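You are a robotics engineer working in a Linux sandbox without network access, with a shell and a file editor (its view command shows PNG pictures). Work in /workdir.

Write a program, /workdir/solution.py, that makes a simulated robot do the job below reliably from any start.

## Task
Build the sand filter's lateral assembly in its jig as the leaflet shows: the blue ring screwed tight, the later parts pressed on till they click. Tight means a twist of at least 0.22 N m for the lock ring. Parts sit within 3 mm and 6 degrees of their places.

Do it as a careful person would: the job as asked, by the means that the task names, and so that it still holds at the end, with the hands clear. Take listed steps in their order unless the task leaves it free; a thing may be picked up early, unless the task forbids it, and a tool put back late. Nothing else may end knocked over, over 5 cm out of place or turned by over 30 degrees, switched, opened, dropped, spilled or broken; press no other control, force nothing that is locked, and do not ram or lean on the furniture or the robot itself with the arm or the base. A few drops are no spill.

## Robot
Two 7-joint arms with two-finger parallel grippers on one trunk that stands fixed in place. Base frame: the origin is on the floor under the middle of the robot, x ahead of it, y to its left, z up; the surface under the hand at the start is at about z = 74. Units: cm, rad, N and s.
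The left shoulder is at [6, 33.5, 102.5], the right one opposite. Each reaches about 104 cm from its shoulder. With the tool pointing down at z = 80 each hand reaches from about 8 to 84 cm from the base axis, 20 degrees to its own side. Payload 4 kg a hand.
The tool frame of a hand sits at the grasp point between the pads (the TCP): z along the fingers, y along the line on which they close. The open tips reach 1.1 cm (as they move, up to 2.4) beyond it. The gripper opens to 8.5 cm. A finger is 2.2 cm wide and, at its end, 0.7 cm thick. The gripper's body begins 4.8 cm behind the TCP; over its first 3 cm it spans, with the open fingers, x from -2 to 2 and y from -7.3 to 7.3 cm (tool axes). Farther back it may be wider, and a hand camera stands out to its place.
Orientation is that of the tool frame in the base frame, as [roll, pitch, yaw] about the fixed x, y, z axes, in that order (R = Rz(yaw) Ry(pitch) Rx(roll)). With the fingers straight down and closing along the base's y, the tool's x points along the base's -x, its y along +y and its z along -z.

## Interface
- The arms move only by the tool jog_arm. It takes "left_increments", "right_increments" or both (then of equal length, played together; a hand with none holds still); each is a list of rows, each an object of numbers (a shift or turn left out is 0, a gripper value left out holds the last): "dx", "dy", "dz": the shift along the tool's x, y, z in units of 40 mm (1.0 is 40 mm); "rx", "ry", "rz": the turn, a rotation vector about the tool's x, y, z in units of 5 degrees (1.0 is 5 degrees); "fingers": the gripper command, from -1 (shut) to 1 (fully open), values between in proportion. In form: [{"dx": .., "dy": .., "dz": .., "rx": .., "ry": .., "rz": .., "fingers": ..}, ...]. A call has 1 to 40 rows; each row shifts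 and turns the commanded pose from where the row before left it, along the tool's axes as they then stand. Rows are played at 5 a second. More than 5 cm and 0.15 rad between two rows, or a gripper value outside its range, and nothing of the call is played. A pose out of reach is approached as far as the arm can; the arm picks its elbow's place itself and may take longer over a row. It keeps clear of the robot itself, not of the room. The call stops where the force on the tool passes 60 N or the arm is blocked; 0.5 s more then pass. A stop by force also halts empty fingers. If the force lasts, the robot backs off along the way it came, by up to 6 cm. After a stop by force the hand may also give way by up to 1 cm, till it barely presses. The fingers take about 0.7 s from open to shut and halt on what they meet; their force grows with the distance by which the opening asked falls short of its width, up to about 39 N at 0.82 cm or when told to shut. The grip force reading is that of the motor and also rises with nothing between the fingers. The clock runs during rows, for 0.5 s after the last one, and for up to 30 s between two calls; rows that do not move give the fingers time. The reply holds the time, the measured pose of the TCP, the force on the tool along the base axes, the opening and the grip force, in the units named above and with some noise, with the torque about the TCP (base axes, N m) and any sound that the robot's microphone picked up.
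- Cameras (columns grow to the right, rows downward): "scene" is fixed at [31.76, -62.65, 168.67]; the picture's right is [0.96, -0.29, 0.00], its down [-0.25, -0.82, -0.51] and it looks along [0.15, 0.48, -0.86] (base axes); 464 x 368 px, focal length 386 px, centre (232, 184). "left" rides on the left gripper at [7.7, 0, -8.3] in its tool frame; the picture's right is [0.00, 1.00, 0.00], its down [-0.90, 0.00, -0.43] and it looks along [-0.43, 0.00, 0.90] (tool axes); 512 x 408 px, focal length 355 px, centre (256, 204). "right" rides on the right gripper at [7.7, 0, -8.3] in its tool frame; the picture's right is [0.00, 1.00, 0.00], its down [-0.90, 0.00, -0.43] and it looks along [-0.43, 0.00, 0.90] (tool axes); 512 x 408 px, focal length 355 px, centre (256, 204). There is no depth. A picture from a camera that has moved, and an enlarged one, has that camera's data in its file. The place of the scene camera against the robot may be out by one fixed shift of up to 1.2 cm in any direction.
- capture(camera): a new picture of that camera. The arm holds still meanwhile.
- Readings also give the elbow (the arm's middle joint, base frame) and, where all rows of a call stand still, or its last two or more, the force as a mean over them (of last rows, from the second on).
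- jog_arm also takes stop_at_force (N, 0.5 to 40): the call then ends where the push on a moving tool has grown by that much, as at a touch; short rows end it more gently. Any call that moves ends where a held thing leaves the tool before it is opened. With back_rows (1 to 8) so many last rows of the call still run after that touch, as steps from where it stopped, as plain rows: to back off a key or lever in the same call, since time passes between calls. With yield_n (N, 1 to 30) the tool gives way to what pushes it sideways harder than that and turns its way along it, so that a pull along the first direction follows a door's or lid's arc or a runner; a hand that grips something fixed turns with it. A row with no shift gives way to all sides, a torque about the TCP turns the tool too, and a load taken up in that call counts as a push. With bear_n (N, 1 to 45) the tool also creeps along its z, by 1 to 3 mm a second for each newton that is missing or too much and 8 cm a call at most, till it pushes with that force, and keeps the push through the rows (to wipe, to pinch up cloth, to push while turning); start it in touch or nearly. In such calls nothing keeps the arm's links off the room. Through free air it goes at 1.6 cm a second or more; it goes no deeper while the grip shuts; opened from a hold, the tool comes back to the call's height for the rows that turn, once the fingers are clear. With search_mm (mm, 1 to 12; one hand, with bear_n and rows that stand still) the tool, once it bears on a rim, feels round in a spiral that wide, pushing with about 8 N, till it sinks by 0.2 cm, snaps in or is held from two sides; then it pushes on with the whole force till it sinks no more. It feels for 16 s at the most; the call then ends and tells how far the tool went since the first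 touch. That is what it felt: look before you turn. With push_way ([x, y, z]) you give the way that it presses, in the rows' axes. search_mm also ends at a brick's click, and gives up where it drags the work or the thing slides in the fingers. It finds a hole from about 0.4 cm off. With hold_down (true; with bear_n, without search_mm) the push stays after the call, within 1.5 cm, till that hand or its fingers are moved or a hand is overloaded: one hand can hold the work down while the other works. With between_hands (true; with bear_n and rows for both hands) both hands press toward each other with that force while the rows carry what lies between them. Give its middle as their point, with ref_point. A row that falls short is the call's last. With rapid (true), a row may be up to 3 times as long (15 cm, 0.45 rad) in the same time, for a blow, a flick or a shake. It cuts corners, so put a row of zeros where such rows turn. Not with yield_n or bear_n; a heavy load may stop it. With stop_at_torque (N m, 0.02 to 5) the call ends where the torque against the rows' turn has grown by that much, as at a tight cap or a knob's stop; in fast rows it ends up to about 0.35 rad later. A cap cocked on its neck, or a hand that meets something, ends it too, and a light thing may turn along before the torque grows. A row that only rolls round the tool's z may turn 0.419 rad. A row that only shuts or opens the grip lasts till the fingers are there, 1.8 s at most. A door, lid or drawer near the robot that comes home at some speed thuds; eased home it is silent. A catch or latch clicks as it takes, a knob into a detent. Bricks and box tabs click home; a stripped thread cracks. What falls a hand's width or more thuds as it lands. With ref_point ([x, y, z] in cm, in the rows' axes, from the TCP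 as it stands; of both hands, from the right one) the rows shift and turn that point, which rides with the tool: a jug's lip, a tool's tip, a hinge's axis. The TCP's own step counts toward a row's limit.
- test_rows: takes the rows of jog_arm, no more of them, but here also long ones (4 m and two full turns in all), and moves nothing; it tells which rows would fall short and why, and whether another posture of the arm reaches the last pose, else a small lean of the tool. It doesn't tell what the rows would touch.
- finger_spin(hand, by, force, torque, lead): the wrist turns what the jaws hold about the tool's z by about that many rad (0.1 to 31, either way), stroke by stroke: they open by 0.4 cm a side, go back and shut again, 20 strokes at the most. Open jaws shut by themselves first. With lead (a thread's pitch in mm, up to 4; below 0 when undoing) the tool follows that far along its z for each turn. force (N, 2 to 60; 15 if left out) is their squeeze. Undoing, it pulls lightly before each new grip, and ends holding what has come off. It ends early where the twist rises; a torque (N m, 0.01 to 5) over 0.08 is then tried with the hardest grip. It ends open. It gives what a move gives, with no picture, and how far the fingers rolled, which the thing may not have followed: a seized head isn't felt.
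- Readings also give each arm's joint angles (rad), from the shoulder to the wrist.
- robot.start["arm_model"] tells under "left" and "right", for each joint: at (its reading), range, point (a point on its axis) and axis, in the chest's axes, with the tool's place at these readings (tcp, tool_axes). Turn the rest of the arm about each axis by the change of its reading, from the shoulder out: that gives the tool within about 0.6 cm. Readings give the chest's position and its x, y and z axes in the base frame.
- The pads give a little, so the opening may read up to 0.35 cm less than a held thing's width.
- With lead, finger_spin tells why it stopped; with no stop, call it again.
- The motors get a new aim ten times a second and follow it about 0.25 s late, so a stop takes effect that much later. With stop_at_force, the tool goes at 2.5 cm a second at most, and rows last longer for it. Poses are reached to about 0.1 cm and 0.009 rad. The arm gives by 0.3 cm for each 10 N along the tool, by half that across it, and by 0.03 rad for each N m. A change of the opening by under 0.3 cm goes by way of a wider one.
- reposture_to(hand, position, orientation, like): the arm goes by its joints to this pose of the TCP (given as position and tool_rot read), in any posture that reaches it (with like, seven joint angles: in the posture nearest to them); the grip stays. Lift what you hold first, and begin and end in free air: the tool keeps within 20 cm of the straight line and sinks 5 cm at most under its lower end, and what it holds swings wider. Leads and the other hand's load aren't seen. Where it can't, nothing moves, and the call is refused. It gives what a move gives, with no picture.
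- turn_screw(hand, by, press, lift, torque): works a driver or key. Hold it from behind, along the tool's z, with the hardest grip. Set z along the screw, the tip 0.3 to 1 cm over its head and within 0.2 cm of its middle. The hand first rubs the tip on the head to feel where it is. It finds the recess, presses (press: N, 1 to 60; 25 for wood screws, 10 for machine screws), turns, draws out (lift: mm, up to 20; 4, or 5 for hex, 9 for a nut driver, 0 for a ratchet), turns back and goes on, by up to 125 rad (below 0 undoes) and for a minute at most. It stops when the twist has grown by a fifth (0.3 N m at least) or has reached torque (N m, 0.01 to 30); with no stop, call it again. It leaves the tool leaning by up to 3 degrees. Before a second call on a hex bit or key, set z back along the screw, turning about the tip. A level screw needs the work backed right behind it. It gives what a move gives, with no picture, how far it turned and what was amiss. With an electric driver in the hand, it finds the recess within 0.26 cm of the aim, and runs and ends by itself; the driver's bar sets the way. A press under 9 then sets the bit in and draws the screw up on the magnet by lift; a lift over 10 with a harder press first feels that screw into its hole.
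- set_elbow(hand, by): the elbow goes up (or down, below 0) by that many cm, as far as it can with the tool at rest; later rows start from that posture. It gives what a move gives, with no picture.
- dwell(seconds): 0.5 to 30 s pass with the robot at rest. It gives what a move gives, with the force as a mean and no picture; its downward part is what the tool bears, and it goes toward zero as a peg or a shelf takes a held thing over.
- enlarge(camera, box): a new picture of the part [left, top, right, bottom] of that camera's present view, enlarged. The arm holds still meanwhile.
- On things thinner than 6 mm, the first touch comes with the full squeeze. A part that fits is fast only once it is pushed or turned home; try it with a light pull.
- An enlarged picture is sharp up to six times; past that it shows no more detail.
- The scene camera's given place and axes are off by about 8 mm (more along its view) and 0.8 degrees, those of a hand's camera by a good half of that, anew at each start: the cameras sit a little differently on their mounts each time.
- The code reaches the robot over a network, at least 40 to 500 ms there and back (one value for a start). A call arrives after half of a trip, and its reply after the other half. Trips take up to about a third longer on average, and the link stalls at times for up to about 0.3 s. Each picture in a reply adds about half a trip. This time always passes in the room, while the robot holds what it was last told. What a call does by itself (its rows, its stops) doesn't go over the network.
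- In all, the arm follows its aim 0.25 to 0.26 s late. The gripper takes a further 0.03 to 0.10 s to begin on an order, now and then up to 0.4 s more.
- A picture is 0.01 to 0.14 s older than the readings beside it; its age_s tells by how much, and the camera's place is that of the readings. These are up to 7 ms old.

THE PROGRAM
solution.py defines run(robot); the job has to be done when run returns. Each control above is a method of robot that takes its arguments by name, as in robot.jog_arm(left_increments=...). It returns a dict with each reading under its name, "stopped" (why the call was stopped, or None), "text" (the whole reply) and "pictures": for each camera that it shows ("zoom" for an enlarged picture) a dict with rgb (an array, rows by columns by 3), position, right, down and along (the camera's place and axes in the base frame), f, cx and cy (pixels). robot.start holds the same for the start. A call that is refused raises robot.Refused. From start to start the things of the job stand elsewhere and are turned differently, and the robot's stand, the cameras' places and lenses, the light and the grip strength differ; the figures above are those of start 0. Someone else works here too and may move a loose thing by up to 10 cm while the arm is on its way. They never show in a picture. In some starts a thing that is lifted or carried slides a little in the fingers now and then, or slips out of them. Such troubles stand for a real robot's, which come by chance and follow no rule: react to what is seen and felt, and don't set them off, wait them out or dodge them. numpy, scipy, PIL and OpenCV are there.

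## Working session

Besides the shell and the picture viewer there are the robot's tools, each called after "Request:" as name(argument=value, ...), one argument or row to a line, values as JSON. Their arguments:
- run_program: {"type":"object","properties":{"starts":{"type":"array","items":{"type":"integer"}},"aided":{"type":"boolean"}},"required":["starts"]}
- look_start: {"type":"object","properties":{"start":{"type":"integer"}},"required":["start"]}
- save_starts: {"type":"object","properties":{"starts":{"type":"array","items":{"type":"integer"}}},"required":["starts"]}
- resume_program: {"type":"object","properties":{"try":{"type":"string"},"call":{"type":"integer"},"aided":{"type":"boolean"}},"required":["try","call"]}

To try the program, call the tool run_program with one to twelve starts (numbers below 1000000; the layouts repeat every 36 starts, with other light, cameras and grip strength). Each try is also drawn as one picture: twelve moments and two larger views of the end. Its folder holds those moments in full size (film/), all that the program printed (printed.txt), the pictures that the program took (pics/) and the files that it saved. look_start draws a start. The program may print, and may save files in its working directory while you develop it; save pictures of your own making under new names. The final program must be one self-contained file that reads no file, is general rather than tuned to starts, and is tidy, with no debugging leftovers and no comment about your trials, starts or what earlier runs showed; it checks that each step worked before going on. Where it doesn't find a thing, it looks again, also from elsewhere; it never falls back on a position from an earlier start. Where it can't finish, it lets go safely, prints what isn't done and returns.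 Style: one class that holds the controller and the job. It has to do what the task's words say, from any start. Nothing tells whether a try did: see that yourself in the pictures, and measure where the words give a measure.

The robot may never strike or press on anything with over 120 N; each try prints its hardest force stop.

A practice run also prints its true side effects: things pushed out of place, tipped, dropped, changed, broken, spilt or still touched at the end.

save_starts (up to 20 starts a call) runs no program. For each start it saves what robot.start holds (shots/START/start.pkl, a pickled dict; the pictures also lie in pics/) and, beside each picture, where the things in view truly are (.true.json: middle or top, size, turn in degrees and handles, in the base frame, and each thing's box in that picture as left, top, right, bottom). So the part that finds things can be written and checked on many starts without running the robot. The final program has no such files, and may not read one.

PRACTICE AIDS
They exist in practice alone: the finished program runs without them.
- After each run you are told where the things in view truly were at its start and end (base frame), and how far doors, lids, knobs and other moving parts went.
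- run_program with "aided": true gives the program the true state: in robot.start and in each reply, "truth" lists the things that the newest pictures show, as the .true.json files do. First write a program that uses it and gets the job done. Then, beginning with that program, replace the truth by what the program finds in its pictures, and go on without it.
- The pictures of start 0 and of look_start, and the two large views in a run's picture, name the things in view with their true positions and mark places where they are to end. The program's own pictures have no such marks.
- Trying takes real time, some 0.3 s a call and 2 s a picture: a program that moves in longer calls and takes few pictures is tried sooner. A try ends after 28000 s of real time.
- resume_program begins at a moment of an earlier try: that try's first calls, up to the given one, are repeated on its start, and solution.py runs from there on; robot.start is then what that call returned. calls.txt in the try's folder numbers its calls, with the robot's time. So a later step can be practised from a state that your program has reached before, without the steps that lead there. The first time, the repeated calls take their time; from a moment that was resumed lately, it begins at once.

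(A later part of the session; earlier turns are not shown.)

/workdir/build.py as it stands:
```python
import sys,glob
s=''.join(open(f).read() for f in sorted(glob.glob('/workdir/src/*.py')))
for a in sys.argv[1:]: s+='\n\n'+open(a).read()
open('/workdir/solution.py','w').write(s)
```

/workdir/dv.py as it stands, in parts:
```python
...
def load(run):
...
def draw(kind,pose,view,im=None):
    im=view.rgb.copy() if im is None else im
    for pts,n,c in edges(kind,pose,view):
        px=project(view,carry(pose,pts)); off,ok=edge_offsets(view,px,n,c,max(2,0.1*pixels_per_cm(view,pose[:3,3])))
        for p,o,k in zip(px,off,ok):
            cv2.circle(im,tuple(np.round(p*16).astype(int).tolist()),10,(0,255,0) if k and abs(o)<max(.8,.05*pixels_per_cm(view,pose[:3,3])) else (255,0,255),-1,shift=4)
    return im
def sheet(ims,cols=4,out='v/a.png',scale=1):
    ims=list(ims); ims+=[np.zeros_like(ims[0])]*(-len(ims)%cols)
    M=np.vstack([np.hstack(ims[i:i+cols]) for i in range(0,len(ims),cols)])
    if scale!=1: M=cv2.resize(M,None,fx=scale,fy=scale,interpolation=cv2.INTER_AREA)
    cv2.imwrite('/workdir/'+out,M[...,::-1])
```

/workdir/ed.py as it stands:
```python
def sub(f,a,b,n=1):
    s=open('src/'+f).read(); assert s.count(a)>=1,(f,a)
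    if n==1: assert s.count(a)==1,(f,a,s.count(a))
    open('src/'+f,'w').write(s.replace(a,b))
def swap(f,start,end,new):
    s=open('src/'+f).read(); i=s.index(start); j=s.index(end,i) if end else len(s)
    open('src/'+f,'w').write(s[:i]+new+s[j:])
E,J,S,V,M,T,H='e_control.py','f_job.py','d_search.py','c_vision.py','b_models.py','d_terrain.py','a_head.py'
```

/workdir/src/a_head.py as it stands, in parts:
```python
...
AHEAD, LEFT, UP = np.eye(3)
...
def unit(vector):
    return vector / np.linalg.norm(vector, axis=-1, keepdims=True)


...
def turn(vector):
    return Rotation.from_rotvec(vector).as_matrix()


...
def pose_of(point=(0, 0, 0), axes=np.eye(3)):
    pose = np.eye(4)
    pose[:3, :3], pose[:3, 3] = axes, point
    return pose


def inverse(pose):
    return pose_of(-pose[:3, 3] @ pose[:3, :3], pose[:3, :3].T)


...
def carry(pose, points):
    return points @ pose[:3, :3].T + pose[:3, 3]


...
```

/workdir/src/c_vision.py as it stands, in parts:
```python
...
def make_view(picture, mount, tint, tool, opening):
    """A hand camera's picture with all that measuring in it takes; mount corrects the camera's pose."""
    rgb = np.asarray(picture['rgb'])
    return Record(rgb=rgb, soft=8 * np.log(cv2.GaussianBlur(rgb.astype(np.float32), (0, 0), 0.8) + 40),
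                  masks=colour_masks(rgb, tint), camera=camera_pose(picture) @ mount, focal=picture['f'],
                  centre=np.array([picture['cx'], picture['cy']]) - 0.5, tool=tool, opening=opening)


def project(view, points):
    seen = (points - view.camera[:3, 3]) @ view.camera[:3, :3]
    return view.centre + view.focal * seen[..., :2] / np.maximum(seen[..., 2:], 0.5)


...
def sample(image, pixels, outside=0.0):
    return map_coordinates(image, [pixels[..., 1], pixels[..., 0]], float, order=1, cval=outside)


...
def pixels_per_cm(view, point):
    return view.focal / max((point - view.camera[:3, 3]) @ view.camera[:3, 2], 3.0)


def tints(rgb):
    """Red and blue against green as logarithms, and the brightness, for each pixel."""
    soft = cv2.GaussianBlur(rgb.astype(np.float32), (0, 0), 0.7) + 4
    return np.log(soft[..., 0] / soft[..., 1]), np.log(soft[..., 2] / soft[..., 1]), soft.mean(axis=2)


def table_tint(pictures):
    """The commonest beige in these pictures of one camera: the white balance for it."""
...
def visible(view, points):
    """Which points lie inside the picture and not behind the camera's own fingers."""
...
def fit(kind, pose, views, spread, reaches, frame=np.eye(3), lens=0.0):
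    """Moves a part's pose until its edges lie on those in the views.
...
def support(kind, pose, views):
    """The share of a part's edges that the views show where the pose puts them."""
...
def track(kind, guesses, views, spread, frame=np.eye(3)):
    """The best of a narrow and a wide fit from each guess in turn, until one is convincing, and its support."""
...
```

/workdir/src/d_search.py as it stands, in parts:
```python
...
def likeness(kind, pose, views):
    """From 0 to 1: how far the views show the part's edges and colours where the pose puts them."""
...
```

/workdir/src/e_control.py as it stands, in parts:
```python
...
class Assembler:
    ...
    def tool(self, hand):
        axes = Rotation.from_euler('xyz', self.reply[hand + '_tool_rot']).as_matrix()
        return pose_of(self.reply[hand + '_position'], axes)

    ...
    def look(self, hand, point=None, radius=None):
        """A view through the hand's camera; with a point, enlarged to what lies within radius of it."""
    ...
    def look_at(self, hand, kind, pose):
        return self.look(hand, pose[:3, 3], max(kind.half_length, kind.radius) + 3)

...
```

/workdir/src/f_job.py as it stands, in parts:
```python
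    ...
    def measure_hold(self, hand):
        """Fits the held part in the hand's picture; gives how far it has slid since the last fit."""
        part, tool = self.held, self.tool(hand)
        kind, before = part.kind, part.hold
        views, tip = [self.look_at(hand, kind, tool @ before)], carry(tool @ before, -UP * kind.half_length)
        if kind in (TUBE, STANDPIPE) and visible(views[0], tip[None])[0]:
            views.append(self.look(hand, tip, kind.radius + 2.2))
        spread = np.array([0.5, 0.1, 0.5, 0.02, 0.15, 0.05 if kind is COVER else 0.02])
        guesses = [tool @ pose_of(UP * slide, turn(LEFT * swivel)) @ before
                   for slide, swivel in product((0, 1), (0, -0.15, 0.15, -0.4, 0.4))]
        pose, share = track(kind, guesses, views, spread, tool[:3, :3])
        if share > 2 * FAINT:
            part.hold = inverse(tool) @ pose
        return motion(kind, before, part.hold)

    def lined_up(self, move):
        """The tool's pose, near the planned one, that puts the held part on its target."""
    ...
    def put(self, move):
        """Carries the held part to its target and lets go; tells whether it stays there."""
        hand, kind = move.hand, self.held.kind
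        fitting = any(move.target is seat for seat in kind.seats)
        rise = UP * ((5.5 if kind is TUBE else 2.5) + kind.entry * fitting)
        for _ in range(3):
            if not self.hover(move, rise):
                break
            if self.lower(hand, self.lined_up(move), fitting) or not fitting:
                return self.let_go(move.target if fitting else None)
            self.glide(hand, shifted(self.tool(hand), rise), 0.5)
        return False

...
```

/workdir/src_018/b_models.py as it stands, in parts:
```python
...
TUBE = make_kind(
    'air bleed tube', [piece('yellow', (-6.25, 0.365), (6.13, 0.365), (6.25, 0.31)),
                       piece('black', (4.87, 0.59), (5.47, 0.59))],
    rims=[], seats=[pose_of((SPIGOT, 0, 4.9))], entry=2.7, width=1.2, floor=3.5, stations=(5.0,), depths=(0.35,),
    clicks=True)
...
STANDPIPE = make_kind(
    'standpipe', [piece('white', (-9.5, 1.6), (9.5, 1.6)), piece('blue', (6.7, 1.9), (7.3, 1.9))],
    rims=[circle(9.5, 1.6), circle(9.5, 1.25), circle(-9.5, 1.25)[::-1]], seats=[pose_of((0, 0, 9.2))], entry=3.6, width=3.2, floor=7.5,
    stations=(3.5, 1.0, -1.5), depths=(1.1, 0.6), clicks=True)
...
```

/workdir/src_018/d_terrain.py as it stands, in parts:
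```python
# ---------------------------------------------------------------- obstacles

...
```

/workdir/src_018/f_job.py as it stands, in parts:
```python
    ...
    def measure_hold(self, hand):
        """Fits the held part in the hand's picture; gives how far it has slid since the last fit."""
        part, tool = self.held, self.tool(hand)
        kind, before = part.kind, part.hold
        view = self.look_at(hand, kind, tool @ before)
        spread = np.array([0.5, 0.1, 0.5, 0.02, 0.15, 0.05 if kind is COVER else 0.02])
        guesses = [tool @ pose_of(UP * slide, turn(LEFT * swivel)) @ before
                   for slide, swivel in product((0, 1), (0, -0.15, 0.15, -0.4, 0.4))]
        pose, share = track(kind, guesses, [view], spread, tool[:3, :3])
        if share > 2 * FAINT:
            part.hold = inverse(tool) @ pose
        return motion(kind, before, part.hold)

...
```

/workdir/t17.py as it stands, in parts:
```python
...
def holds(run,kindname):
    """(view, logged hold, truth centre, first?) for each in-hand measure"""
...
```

View /workdir/v/a.png

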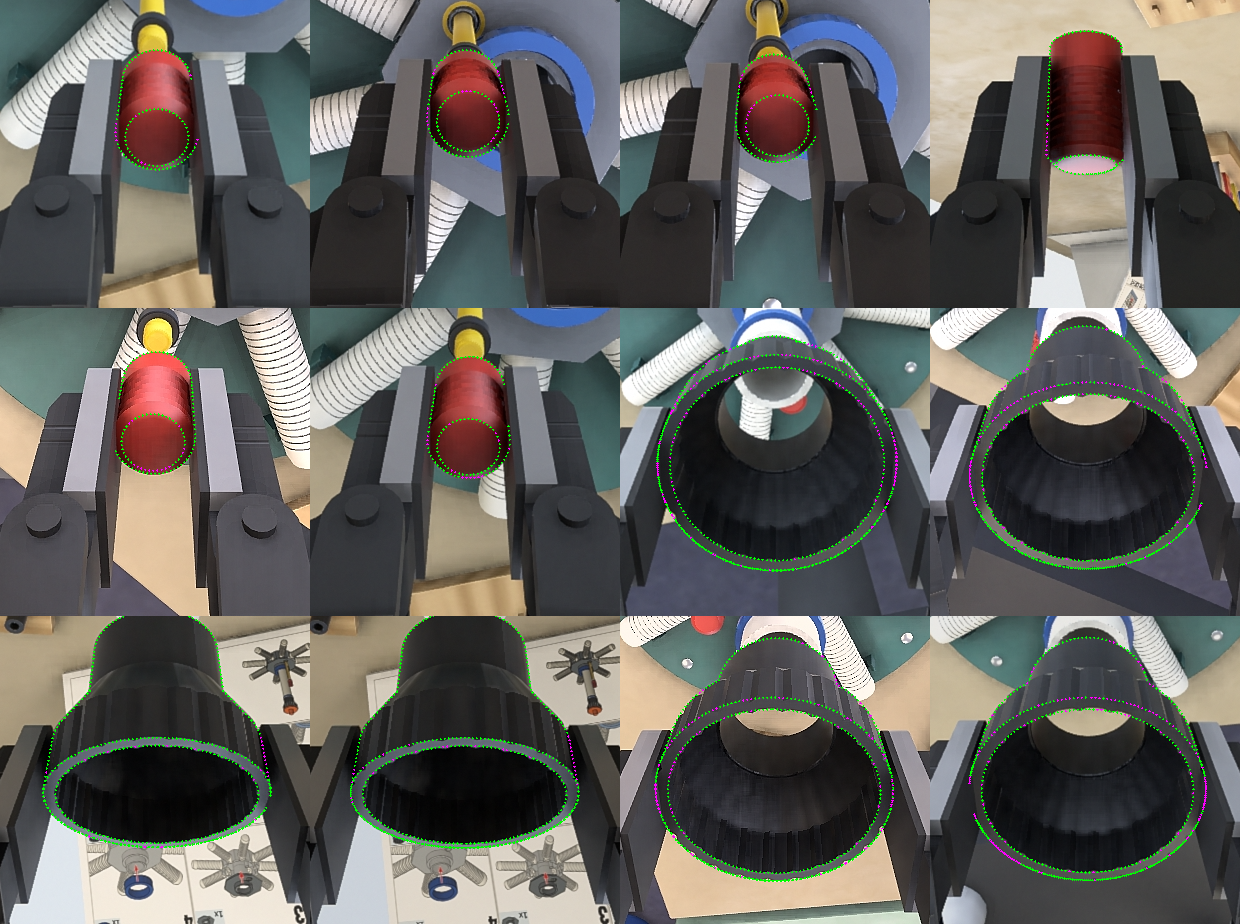

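```bash
cd /workdir && cat > t19.py <<'EOF'
from t17 import *
import t17
def zoomed(v,point,radius,tint):
    px=project(v,point); k=min(204/(radius*pixels_per_cm(v,point)),5)
    A=np.array([[k,0,255.5-k*px[0]],[0,k,203.5-k*px[1]]]); rgb=cv2.warpAffine(v.rgb,A,(512,408),flags=cv2.INTER_CUBIC)
    z=make_view(dict(rgb=rgb,position=v.camera[:3,3],right=v.camera[:3,0],down=v.camera[:3,1],along=v.camera[:3,2],f=v.focal*k,cx=0,cy=0),np.eye(4),tint,v.tool,v.opening)
    z.centre=A@[*v.centre,1]; return z
E={0:[],1:[]}; ims=[]
for run in [f'018_start{i}' for i in (2,8,10,11,15,17)]:
    tint=table_tint([load(run)[1][0][3]['pictures']['right']['rgb']])
    for v,H,t,f in holds(run,'air bleed tube'):
        tc=carry(inverse(v.tool),np.array(t['centre']))
        for sw in (-0.06,0.06):
            G=pose_of((0,0,0.6),turn(LEFT*sw))@pose_of((0,0,-0.6))@H
            spread=np.array([0.5, 0.1, 0.5, 0.02, 0.15, 0.02])
            z=zoomed(v,carry(v.tool@G,-UP*6.25),2.8,tint)
            guesses=[v.tool@pose_of(UP*slide,turn(LEFT*swivel))@G for slide,swivel in product((0,1),(0,-0.15,0.15,-0.4,0.4))]
            for k,vs in enumerate(([v],[v,z])):
                p,s=t17.track(TUBE,guesses,vs,spread,v.tool[:3,:3]); E[k].append([*(inverse(v.tool)@p)[:3,3]-tc,s])
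            if sw>0: ims.append(draw(TUBE,p,z)[100:330,156:356])
for k in E:
    e=np.array(E[k]); print(k,'mean',e.mean(0),'sd',e.std(0),'max',abs(e[:,:3]).max(0))
print(np.array(E[1])[:,0].round(2))
sheet(ims[:24],6)
EOF
python3 t19.py
```

```text
0 mean [ 0.128  0.001 -0.056  0.843] sd [0.228 0.073 0.186 0.06 ] max [0.616 0.128 0.559]
1 mean [ 0.081 -0.017 -0.053  0.812] sd [0.242 0.066 0.24  0.052] max [0.605 0.126 0.692]
[ 0.32  0.27  0.31  0.33  0.44  0.04  0.59  0.07  0.48  0.24 -0.03  0.6   0.44  0.26  0.31  0.27  0.22  0.24  0.08  0.15 -0.3   0.05 -0.35  0.05 -0.35  0.17 -0.04 -0.14 -0.11  0.27 -0.05 -0.07 -0.1  -0.01 -0.1  -0.11
  0.04  0.03  0.06  0.14  0.04  0.   -0.08 -0.02 -0.04  0.53 -0.38 -0.32 -0.13  0.18 -0.34  0.07]
```

View /workdir/v/a.png

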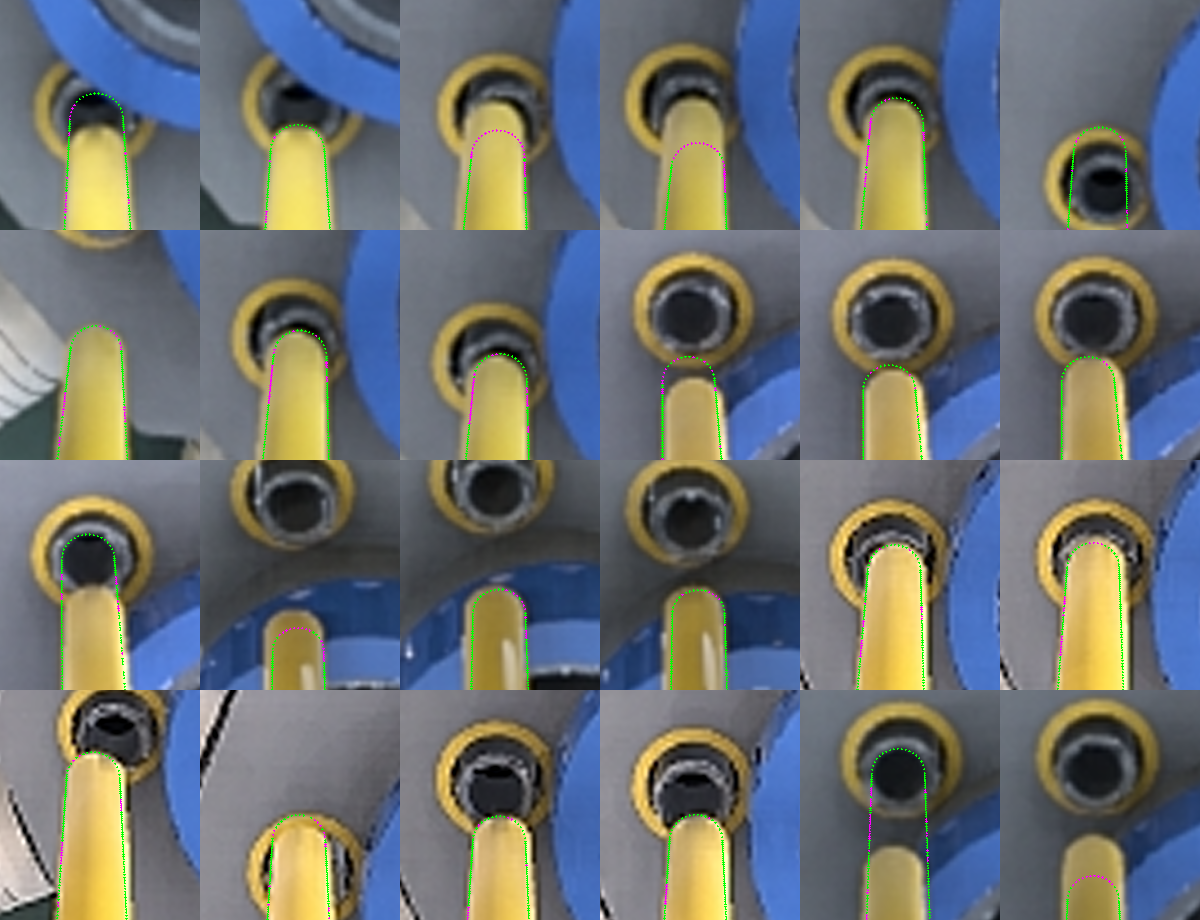

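```bash
cd /workdir && python3 - <<'EOF'
s=open('t19.py').read()
s=s.replace("p,s=t17.track(TUBE,guesses,vs,spread,v.tool[:3,:3]);","""p,s=t17.track(TUBE,guesses,[v],spread,v.tool[:3,:3])
                if k:
                    hold=inverse(v.tool)@p; z=zoomed(v,carry(p,-UP*6.25),2.8,tint)
                    sv=[v.tool@pose_of(axes=turn(LEFT*a))@hold for a in np.arange(-0.2,0.2,0.006)]
                    p=fit(TUBE,max(sv,key=lambda q:likeness(TUBE,q,[z])),[v,z],spread/3,(0.15,0.1,0.08),v.tool[:3,:3]); s=support(TUBE,p,[v,z])
                pass;""")
open('t19.py','w').write(s)
EOF
time python3 t19.py
```

```text
0 mean [ 0.128  0.001 -0.056  0.843] sd [0.228 0.073 0.186 0.06 ] max [0.616 0.128 0.559]
1 mean [ 0.041 -0.01  -0.07   0.78 ] sd [0.341 0.072 0.16  0.073] max [0.696 0.132 0.461]
[ 0.06  0.25  0.38  0.13  0.49  0.48  0.7   0.6   0.43  0.48 -0.13  0.07  0.25  0.1   0.16  0.28  0.32  0.25  0.08 -0.42  0.12 -0.48 -0.49 -0.45 -0.49 -0.48 -0.07 -0.02 -0.14  0.07 -0.13 -0.08  0.39 -0.38 -0.19 -0.43
  0.45  0.01 -0.43 -0.44  0.16 -0.45 -0.43 -0.44  0.38 -0.13  0.32  0.13  0.24  0.45  0.22  0.35]
real	0m50.256s
user	0m50.520s
sys	0m0.353s
```

View /workdir/v/a.png

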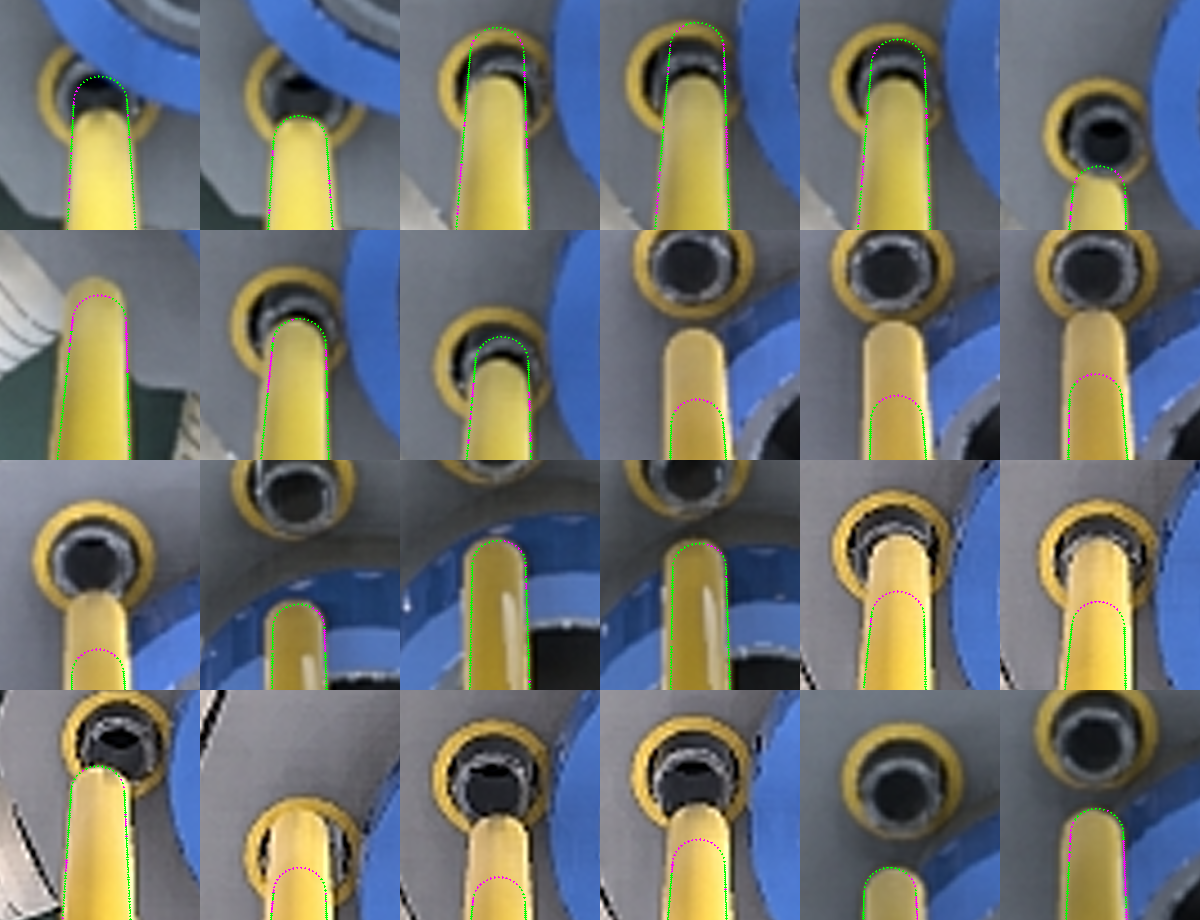

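```bash
cd /workdir && python3 - <<'EOF'
from ed import *
sub(V,'''# ---------------------------------------------------------------- obstacles''','''XX''') if False else None
s=open('src/'+V).read()
s=s.rstrip('\n')+'''


def swivelled_to_end(hold, view):
    """A hold on the thin tube, swivelled in the fingers until its free end lies where the yellow ends in the view."""
    middle, end = project(view, carry(view.tool @ hold, np.outer((0, -TUBE.half_length), UP)))
    along, steps = unit(end - middle), np.arange(-20, 150, 0.25)
    line = middle + np.outer(steps, along)
    blue = np.min([sample(tints(view.rgb)[1], line + aside * along[::-1] * (1, -1)) for aside in (-2, 0, 2)], axis=0)
    yellow = blue < view.tint[1] - 0.08
    last = np.argmin(yellow)
    if not (yellow[0] and visible(view, carry(view.tool @ hold, -UP[None] * (TUBE.half_length + 1)))[0]):
        return hold
    holds = [pose_of(axes=turn(LEFT * angle)) @ hold for angle in np.arange(-0.2, 0.2, 0.003)]
    lengths = np.array([np.max((project(view, carry(view.tool @ other, TUBE.points)) - middle) @ along) for other in holds])
    return holds[np.argmin(abs(lengths - steps[last]))] if lengths.min() < steps[last] < lengths.max() else hold


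'''
open('src/'+V,'w').write(s)
sub(V,"tool=tool, opening=opening)","tool=tool, opening=opening, tint=tint)")
sub(J,'''        views, tip = [self.look_at(hand, kind, tool @ before)], carry(tool @ before, -UP * kind.half_length)
        if kind in (TUBE, STANDPIPE) and visible(views[0], tip[None])[0]:
            views.append(self.look(hand, tip, kind.radius + 2.2))
''','''        view = self.look_at(hand, kind, tool @ before)
''')
sub(J,"track(kind, guesses, views, spread, tool[:3, :3])","track(kind, guesses, [view], spread, tool[:3, :3])")
sub(J,'''            part.hold = inverse(tool) @ pose
''','''            part.hold = inverse(tool) @ pose
            if kind is TUBE:
                part.hold = swivelled_to_end(part.hold, view)
''')
sub(J,"(5.5 if kind is TUBE else 2.5)","(7.0 if kind is TUBE else 2.5)")
s=open('t19.py').read(); i=s.index("                if k:"); j=s.index("                pass;")
s=s[:i]+"                if k: p=v.tool@swivelled_to_end(inverse(v.tool)@p,v)\n"+s[j:]
open('t19.py','w').write(s)
EOF
tail -c 300 src/c_vision.py | head -3; head -3 src/d_search.py; time python3 t19.py
```

```text
 * angle)) @ hold for angle in np.arange(-0.2, 0.2, 0.003)]
    lengths = np.array([np.max((project(view, carry(view.tool @ other, TUBE.points)) - middle) @ along) for other in holds])
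    return holds[np.argmin(abs(lengths - steps[last]))] if lengths.min() < steps[last] < lengths.max() else hold
# ---------------------------------------------------------------- finding things

FAINT, LIKELY, CERTAIN = 0.2, 0.55, 0.85        # grades of likeness
0 mean [ 0.128  0.001 -0.056  0.843] sd [0.228 0.073 0.186 0.06 ] max [0.616 0.128 0.559]
1 mean [ 0.081  0.001 -0.056  0.843] sd [0.141 0.073 0.169 0.06 ] max [0.341 0.128 0.483]
[-0.23  0.04  0.07  0.1   0.2   0.2   0.34  0.26  0.23  0.29  0.03 -0.07  0.18  0.17  0.33  0.31  0.22  0.1   0.29  0.33  0.17  0.17  0.01  0.03  0.   -0.06 -0.12 -0.09 -0.14  0.04 -0.07 -0.02  0.12  0.02  0.17 -0.02
  0.07 -0.01  0.11  0.08 -0.11 -0.01 -0.06 -0.1   0.05 -0.17  0.1   0.12  0.16  0.27  0.11 -0.01]
real	0m16.866s
user	0m16.914s
sys	0m0.346s
```

View /workdir/v/a.png

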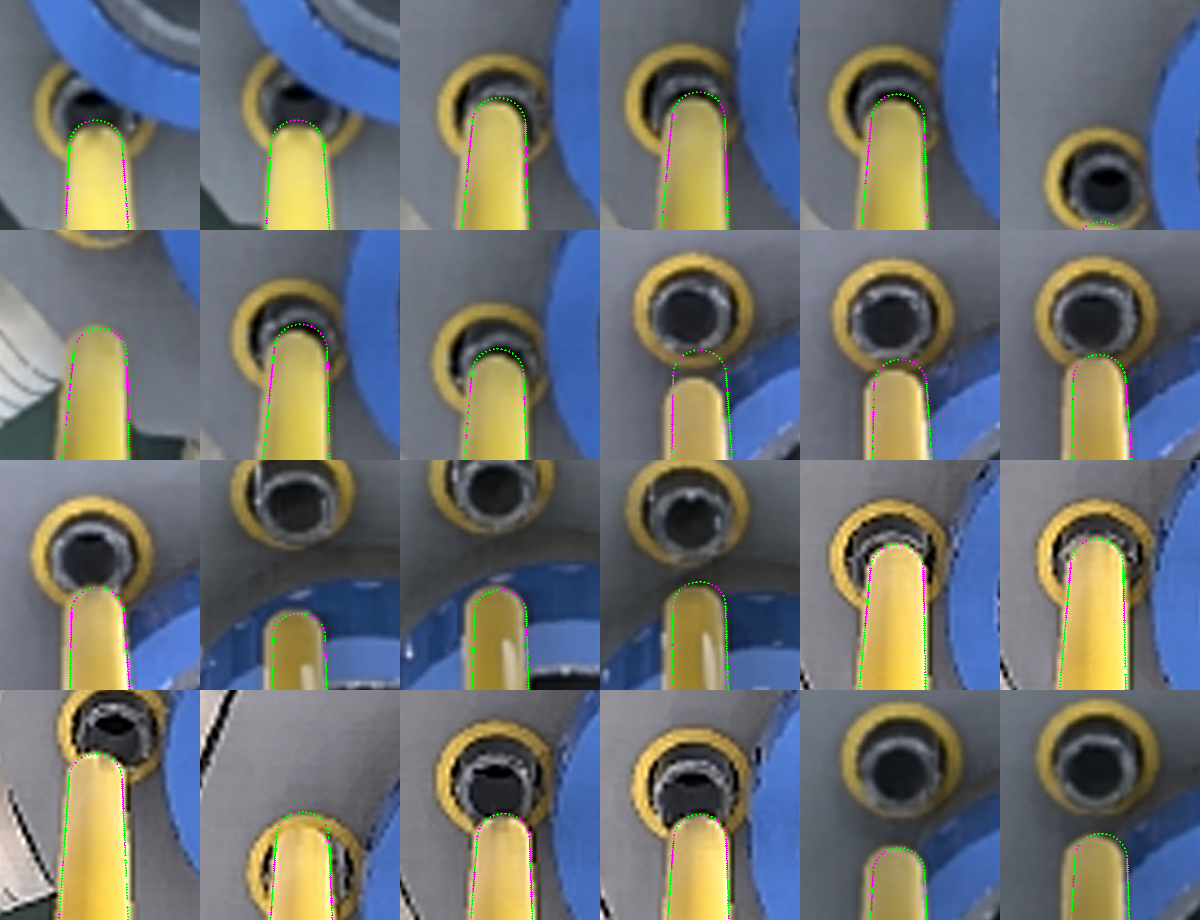

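```bash
cd /workdir && python3 build.py dev_rec.py dev_log.py && wc -l solution.py src/*.py && cat src/a_head.py src/b_models.py
```

```text
  1542 solution.py
   146 src/a_head.py
   136 src/b_models.py
   239 src/c_vision.py
   208 src/d_search.py
    97 src/d_terrain.py
   292 src/e_control.py
   345 src/f_job.py
  3005 total
"""Builds the sand filter's lateral assembly in its jig, in the order of the leaflet.

Each hand camera is first calibrated on the hub, then the table is surveyed. Every part is
measured by fitting its model to the edges in the pictures: where it lies, how it sits in the
fingers and, once let go, whether it sits in its place.
Units are cm, rad and N. A pose is a 4 x 4 matrix; a part's origin is its middle, its z its axis.
"""
from contextlib import suppress
from itertools import product
from types import SimpleNamespace as Record

import cv2
import numpy as np
from scipy.ndimage import map_coordinates
from scipy.optimize import least_squares
from scipy.spatial.transform import Rotation

AHEAD, LEFT, UP = np.eye(3)
FLIP = np.diag([1.0, -1.0, -1.0, 1.0])
SIDE = {'left': 1, 'right': -1}
OTHER = {'left': 'right', 'right': 'left'}


# ---------------------------------------------------------------- geometry

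def unit(vector):
    return vector / np.linalg.norm(vector, axis=-1, keepdims=True)


def dot(a, b):
    return np.sum(a * b, axis=-1)


def level(azimuth):
    return np.array([np.cos(azimuth), np.sin(azimuth), 0.0])


def bearing(vector):
    return np.arctan2(vector[1], vector[0])


def wrap(angle):
    return (angle + np.pi) % (2 * np.pi) - np.pi


def angle_between(a, b):
    return np.arctan2(np.linalg.norm(np.cross(a, b), axis=-1), dot(a, b))


def turn(vector):
    return Rotation.from_rotvec(vector).as_matrix()


def turn_vector(matrix):
    return Rotation.from_matrix(matrix).as_rotvec()


def swing(a, b):
    """The rotation vector of the shortest turn from direction a to direction b."""
    axis = np.cross(a, b)
    return angle_between(a, b) * (unit(axis) if np.linalg.norm(axis) > 1e-9 else AHEAD)


def pose_of(point=(0, 0, 0), axes=np.eye(3)):
    pose = np.eye(4)
    pose[:3, :3], pose[:3, 3] = axes, point
    return pose


def inverse(pose):
    return pose_of(-pose[:3, 3] @ pose[:3, :3], pose[:3, :3].T)


def shifted(pose, shift):
    return pose_of(pose[:3, 3] + shift, pose[:3, :3])


def backed(pose, distance):
    return shifted(pose, -distance * pose[:3, 2])


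def spun(angle):
    return pose_of(axes=turn(UP * angle))


def level_spin(pose):
    """The spin about a pose's z that brings its x as far up as it goes."""
    return spun(np.arctan2(pose[2, 1], pose[2, 0]) if abs(pose[2, 2]) < 0.9 else 0)


def carry(pose, points):
    return points @ pose[:3, :3].T + pose[:3, 3]


def gap(a, b):
    return np.linalg.norm(a[:3, 3] - b[:3, 3])


def rows_between(a, b):
    """How many rows of jog_arm it takes from one pose to another."""
    return max(gap(a, b) / 4.5, np.linalg.norm(turn_vector(a[:3, :3].T @ b[:3, :3])) / 0.145)


def subdivided(last, poses):
    """The poses that follow last, with more between those that are too far apart for one row."""
    for pose in poses:
        count = max(int(np.ceil(rows_between(last, pose) - 1e-6)), 1)
        twist = turn_vector(last[:3, :3].T @ pose[:3, :3])
        for share in np.arange(1, count + 1) / count:
            yield pose_of(last[:3, 3] + share * (pose - last)[:3, 3], last[:3, :3] @ turn(share * twist))
        last = pose


def thinned(poses):
    """The poses without those that one row can pass over."""
    kept = [poses[0]]
    for pose, following in zip(poses[1:], poses[2:]):
        if rows_between(kept[-1], following) > 1:
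            kept.append(pose)
    return kept + [poses[-1]]


def tool_axes(azimuth, lean):
    """Fingers down with the camera toward azimuth, then turned by the rotation vector lean."""
    return turn(lean) @ np.column_stack([level(azimuth), level(azimuth - np.pi / 2), -UP])


def azimuth_and_lean(pose):
    lean = swing(-UP, pose[:3, 2])
    return bearing(turn(-lean) @ pose[:3, 0]), lean


def circle(height, radius, corners=48, offset=0.0):
    angles = np.arange(corners) * 2 * np.pi / corners
    return np.column_stack([offset + radius * np.cos(angles), radius * np.sin(angles), np.full(corners, height)])


def resample(loop, lengths, spacing):
    """Evenly spaced points on a closed polyline, and the number of the side that each lies on."""
    ends = np.concatenate([[0], np.cumsum(lengths)])
    spots = np.arange(spacing / 2, ends[-1], spacing)
    sides = np.searchsorted(ends, spots) - 1
    share = ((spots - ends[sides]) / lengths[sides])[:, None]
    return loop[sides] * (1 - share) + np.roll(loop, -1, axis=0)[sides] * share, sides


# ---------------------------------------------------------------- the hand

WRIST, UPPER_ARM, FOREARM = 31.0, 42.1, 31.45
FINGER_PLAY = 1.3       # by so much the fingers open wider than the part that they take


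def tip_reach(opening):
    """How far the finger tips stand beyond the TCP."""
    return np.sqrt(5.715 ** 2 - (opening / 2 - 0.5) ** 2) - 3.26


def hand_boxes(opening):
    """The hand as boxes [low, high] in the tool frame: first the fingers, then the rest."""
    half, tip = opening / 2, tip_reach(opening)
    finger = [((-1.1, half, tip - 3.8), (1.1, half + 0.75, tip)),
              ((-1.1, half + 0.7, tip - 4.0), (1.1, half + 1.45, tip - 0.7)),
              ((-1.95, half + 0.2, -6.0), (1.95, half + 3.1, tip - 3.5))]
    boxes = []
    for (x0, y0, z0), (x1, y1, z1) in finger:
        boxes += [((x0, y0, z0), (x1, y1, z1)), ((x0, -y1, z0), (x1, -y0, z1))]
    boxes += [((-2.0, -7.0, -10.0), (2.0, 7.0, -4.8)),          # knuckles
              ((-4.4, -4.4, -36.0), (4.4, 4.4, -7.8)),          # palm and wrist
              ((4.0, -2.3, -13.0), (11.0, 2.3, -7.0)),          # camera
              ((4.0, -4.6, -22.0), (9.5, 4.6, -13.0))]          # the wrist's own camera housing
    return np.array(boxes)


def box_points(boxes, spacing):
    """Points all over the surfaces of the boxes."""
    points = []
    for low, high in boxes:
        axes = [np.linspace(a, b, int(np.ceil((b - a) / spacing)) + 1) for a, b in zip(low, high)]
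        lattice = np.array(list(product(*axes)))
        points.append(lattice[np.any((lattice == low) | (lattice == high), axis=1)])
    return np.vstack(points)


# ---------------------------------------------------------------- the parts

def piece(colour, *profile, corners=48):
    """A convex piece of a part: the hull of the circles (height, radius) about its axis."""
    return Record(colour=colour, profile=np.array(profile),
                  points=np.vstack([circle(height, radius, corners) for height, radius in profile]))


def grip(station, slant, bite, width):
    """The tool's pose on a part, slanted from its upper end, the tips bite cm past its axis at station."""
    axes = turn(LEFT * slant) @ FLIP[:3, :3]
    return pose_of(UP * station + axes[:, 2] * (bite - tip_reach(width)), axes)


def make_grips(points, width, floor, stations, depths):
    """Grips from the upper end down to floor and grips from the side, and what speaks against each."""
    grips = [(grip(floor + 1.1 * abs(np.sin(slant)), slant, 0, width), 4 * slant ** 2)
             for slant in (np.radians(np.arange(-30, 31, 10)) if floor is not None else ())]
    for station, depth, slant in product(stations, depths, np.radians([45, 60, 75, 90, 105, 120, 135])):
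        sine, cosine = np.sin(slant), abs(np.cos(slant))
        pose = grip(station, slant, (depth - 1.1 * cosine) / sine, width)
        drawback = 0.5 / depth + 0.8 * cosine / depth + 0.2 * abs(station - stations[0])
        grips += [(pose, drawback), (pose @ spun(np.pi), drawback)]
    palm = box_points(hand_boxes(width)[4:], 0.8)

    def leaves_room(pose):
        spots = carry(pose, palm)
        return not np.any((np.hypot(*spots[:, :2].T) < width / 2 + 0.4) & (abs(spots[:, 2]) < points[:, 2].max() + 0.4))

    return [np.array(column) for column in zip(*(entry for entry in grips if leaves_room(entry[0])))]


def make_kind(name, pieces, rims, seats, entry, width, floor=None, stations=(), depths=(), clicks=False):
    """A kind of part.

    rims are edges within its outline, seen from where they run anticlockwise; seats are its poses on
    the hub, entry the height over a seat at which it first meets the assembly, width its width between the fingers.
    """
    points = np.vstack([body.points for body in pieces])
    grips, drawbacks = make_grips(points, width, floor, stations, depths)
    return Record(name=name, pieces=pieces, rims=rims, seats=seats, entry=entry, width=width, clicks=clicks,
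                  grips=grips, drawbacks=drawbacks, colour=pieces[0].colour, points=points,
                  half_length=points[:, 2].max(), radius=points[:, 0].max())


def post_top(azimuth):
    """The top face of the hub's post at that corner of the octagon."""
    a, b = level(azimuth - np.pi / 8), level(azimuth + np.pi / 8)
    to_a, to_b = np.cross(UP, a), np.cross(b, UP)
    return np.array([5.5 * a + 1.18 * to_a, 5.953 * level(azimuth), 5.5 * b + 1.18 * to_b,
                     4.7 * b + 1.18 * to_b, 5.087 * level(azimuth), 4.7 * a + 1.18 * to_a]) + 0.3 * UP


SPIGOT = 3.7            # from the hub's axis, along its x
HUB_HEIGHT = 4.5        # of its middle over the table
JIG_RADIUS, JIG_HEIGHT = 15.8, 1.2
THREAD_LENGTH, THREAD_PITCH_MM, TIGHT_TORQUE = 0.9, 3, 0.3
SLOTS = [turn(UP * (k + 0.5) * np.pi / 4) for k in range(8)]
HUB = Record(name='hub', pieces=[],
             rims=[circle(3.25, 2.096), circle(3.25, 1.637), circle(1.28, 0.615, offset=SPIGOT),
                   circle(1.28, 0.432, offset=SPIGOT)] + [post_top(k * np.pi / 4) for k in range(8)])

LATERAL = make_kind(
    'lateral',
    [piece('white', (-3.99, 1.3), (4.69, 1.3), (5.13, 1.18), (5.42, 0.8)),
     piece('white', (-5.23, 0.9), (-3.99, 0.9)), piece('white', (-5.42, 1.25), (-5.23, 1.25))],
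    rims=[], seats=[pose_of(slot @ (9.73, 0, -1.35), slot @ np.column_stack([UP, -LEFT, AHEAD])) for slot in SLOTS],
    entry=3.05, width=2.6, stations=(0, -1.4, 1.2), depths=(0.7, 0.35))
COVER = make_kind(
    'hub cover', [piece('grey', (-0.9, 5.91), (-0.37, 5.91), corners=8), piece('grey', (-0.37, 2.7), (0.9, 2.7))],
    rims=[circle(0.9, 2.7), circle(0.9, 2.18), circle(-0.38, 0.94, offset=SPIGOT), circle(-0.38, 0.725, offset=SPIGOT)],
    seats=[pose_of((0, 0, 1.2))], entry=3.0, width=5.4, floor=-0.2)
RING = make_kind(
    'lock ring', [piece('blue', (-0.8, 2.9), (0.8, 2.9))],
    rims=[circle(0.8, 2.15)], seats=[pose_of((0, 0, 3.8))], entry=0.3, width=5.8, floor=-0.45)
TUBE = make_kind(
    'air bleed tube', [piece('yellow', (-6.25, 0.365), (6.13, 0.365), (6.25, 0.31)),
                       piece('black', (4.87, 0.59), (5.47, 0.59))],
    rims=[], seats=[pose_of((SPIGOT, 0, 4.9))], entry=2.7, width=1.2, floor=3.5, stations=(5.0,), depths=(0.35,),
    clicks=True)
SCREEN = make_kind(
    'bleed screen', [piece('red', (-1.3, 0.8), (1.1, 0.8), (1.3, 0.6))],
    rims=[circle(1.3, 0.6), circle(-1.3, 0.8)[::-1], circle(-1.3, 0.42)[::-1]], seats=[pose_of((SPIGOT, 0, 11.7))], entry=0.75, width=1.6, floor=-0.8,
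    stations=(0.2,), depths=(0.5,), clicks=True)
STANDPIPE = make_kind(
    'standpipe', [piece('white', (-9.5, 1.6), (9.5, 1.6)), piece('blue', (6.7, 1.9), (7.3, 1.9))],
    rims=[circle(9.5, 1.6), circle(9.5, 1.25), circle(-9.5, 1.25)[::-1]], seats=[pose_of((0, 0, 9.2))], entry=3.6, width=3.2, floor=7.5,
    stations=(3.5, 1.0, -1.5), depths=(1.1, 0.6), clicks=True)
CUP = make_kind(
    'diffuser cup', [piece('black', (-0.4, 1.98), (1.14, 2.79), (2.5, 2.79)), piece('black', (-2.5, 1.98), (-0.4, 1.98))],
    rims=[circle(2.5, 2.79), circle(2.5, 2.5), circle(-2.5, 1.65)[::-1]], seats=[pose_of((0, 0, 19.2))], entry=2.0, width=5.6, floor=0.6,
    stations=(1.6,), depths=(1.4,), clicks=True)
SHIELD = make_kind(
    'sand shield', [piece('orange', (-0.84, 2.8), (-0.6, 2.8), (-0.37, 2.53)), piece('orange', (-1.4, 2.26), (-0.84, 2.4)),
                    piece('orange', (-0.37, 0.89), (1.13, 0.89), (1.4, 0.73))],
    rims=[circle(1.4, 0.73)], seats=[pose_of((0, 0, 22.5))], entry=0.6, width=1.8, floor=-0.2, clicks=True)
KINDS = (LATERAL, COVER, RING, TUBE, SCREEN, STANDPIPE, CUP, SHIELD)
```

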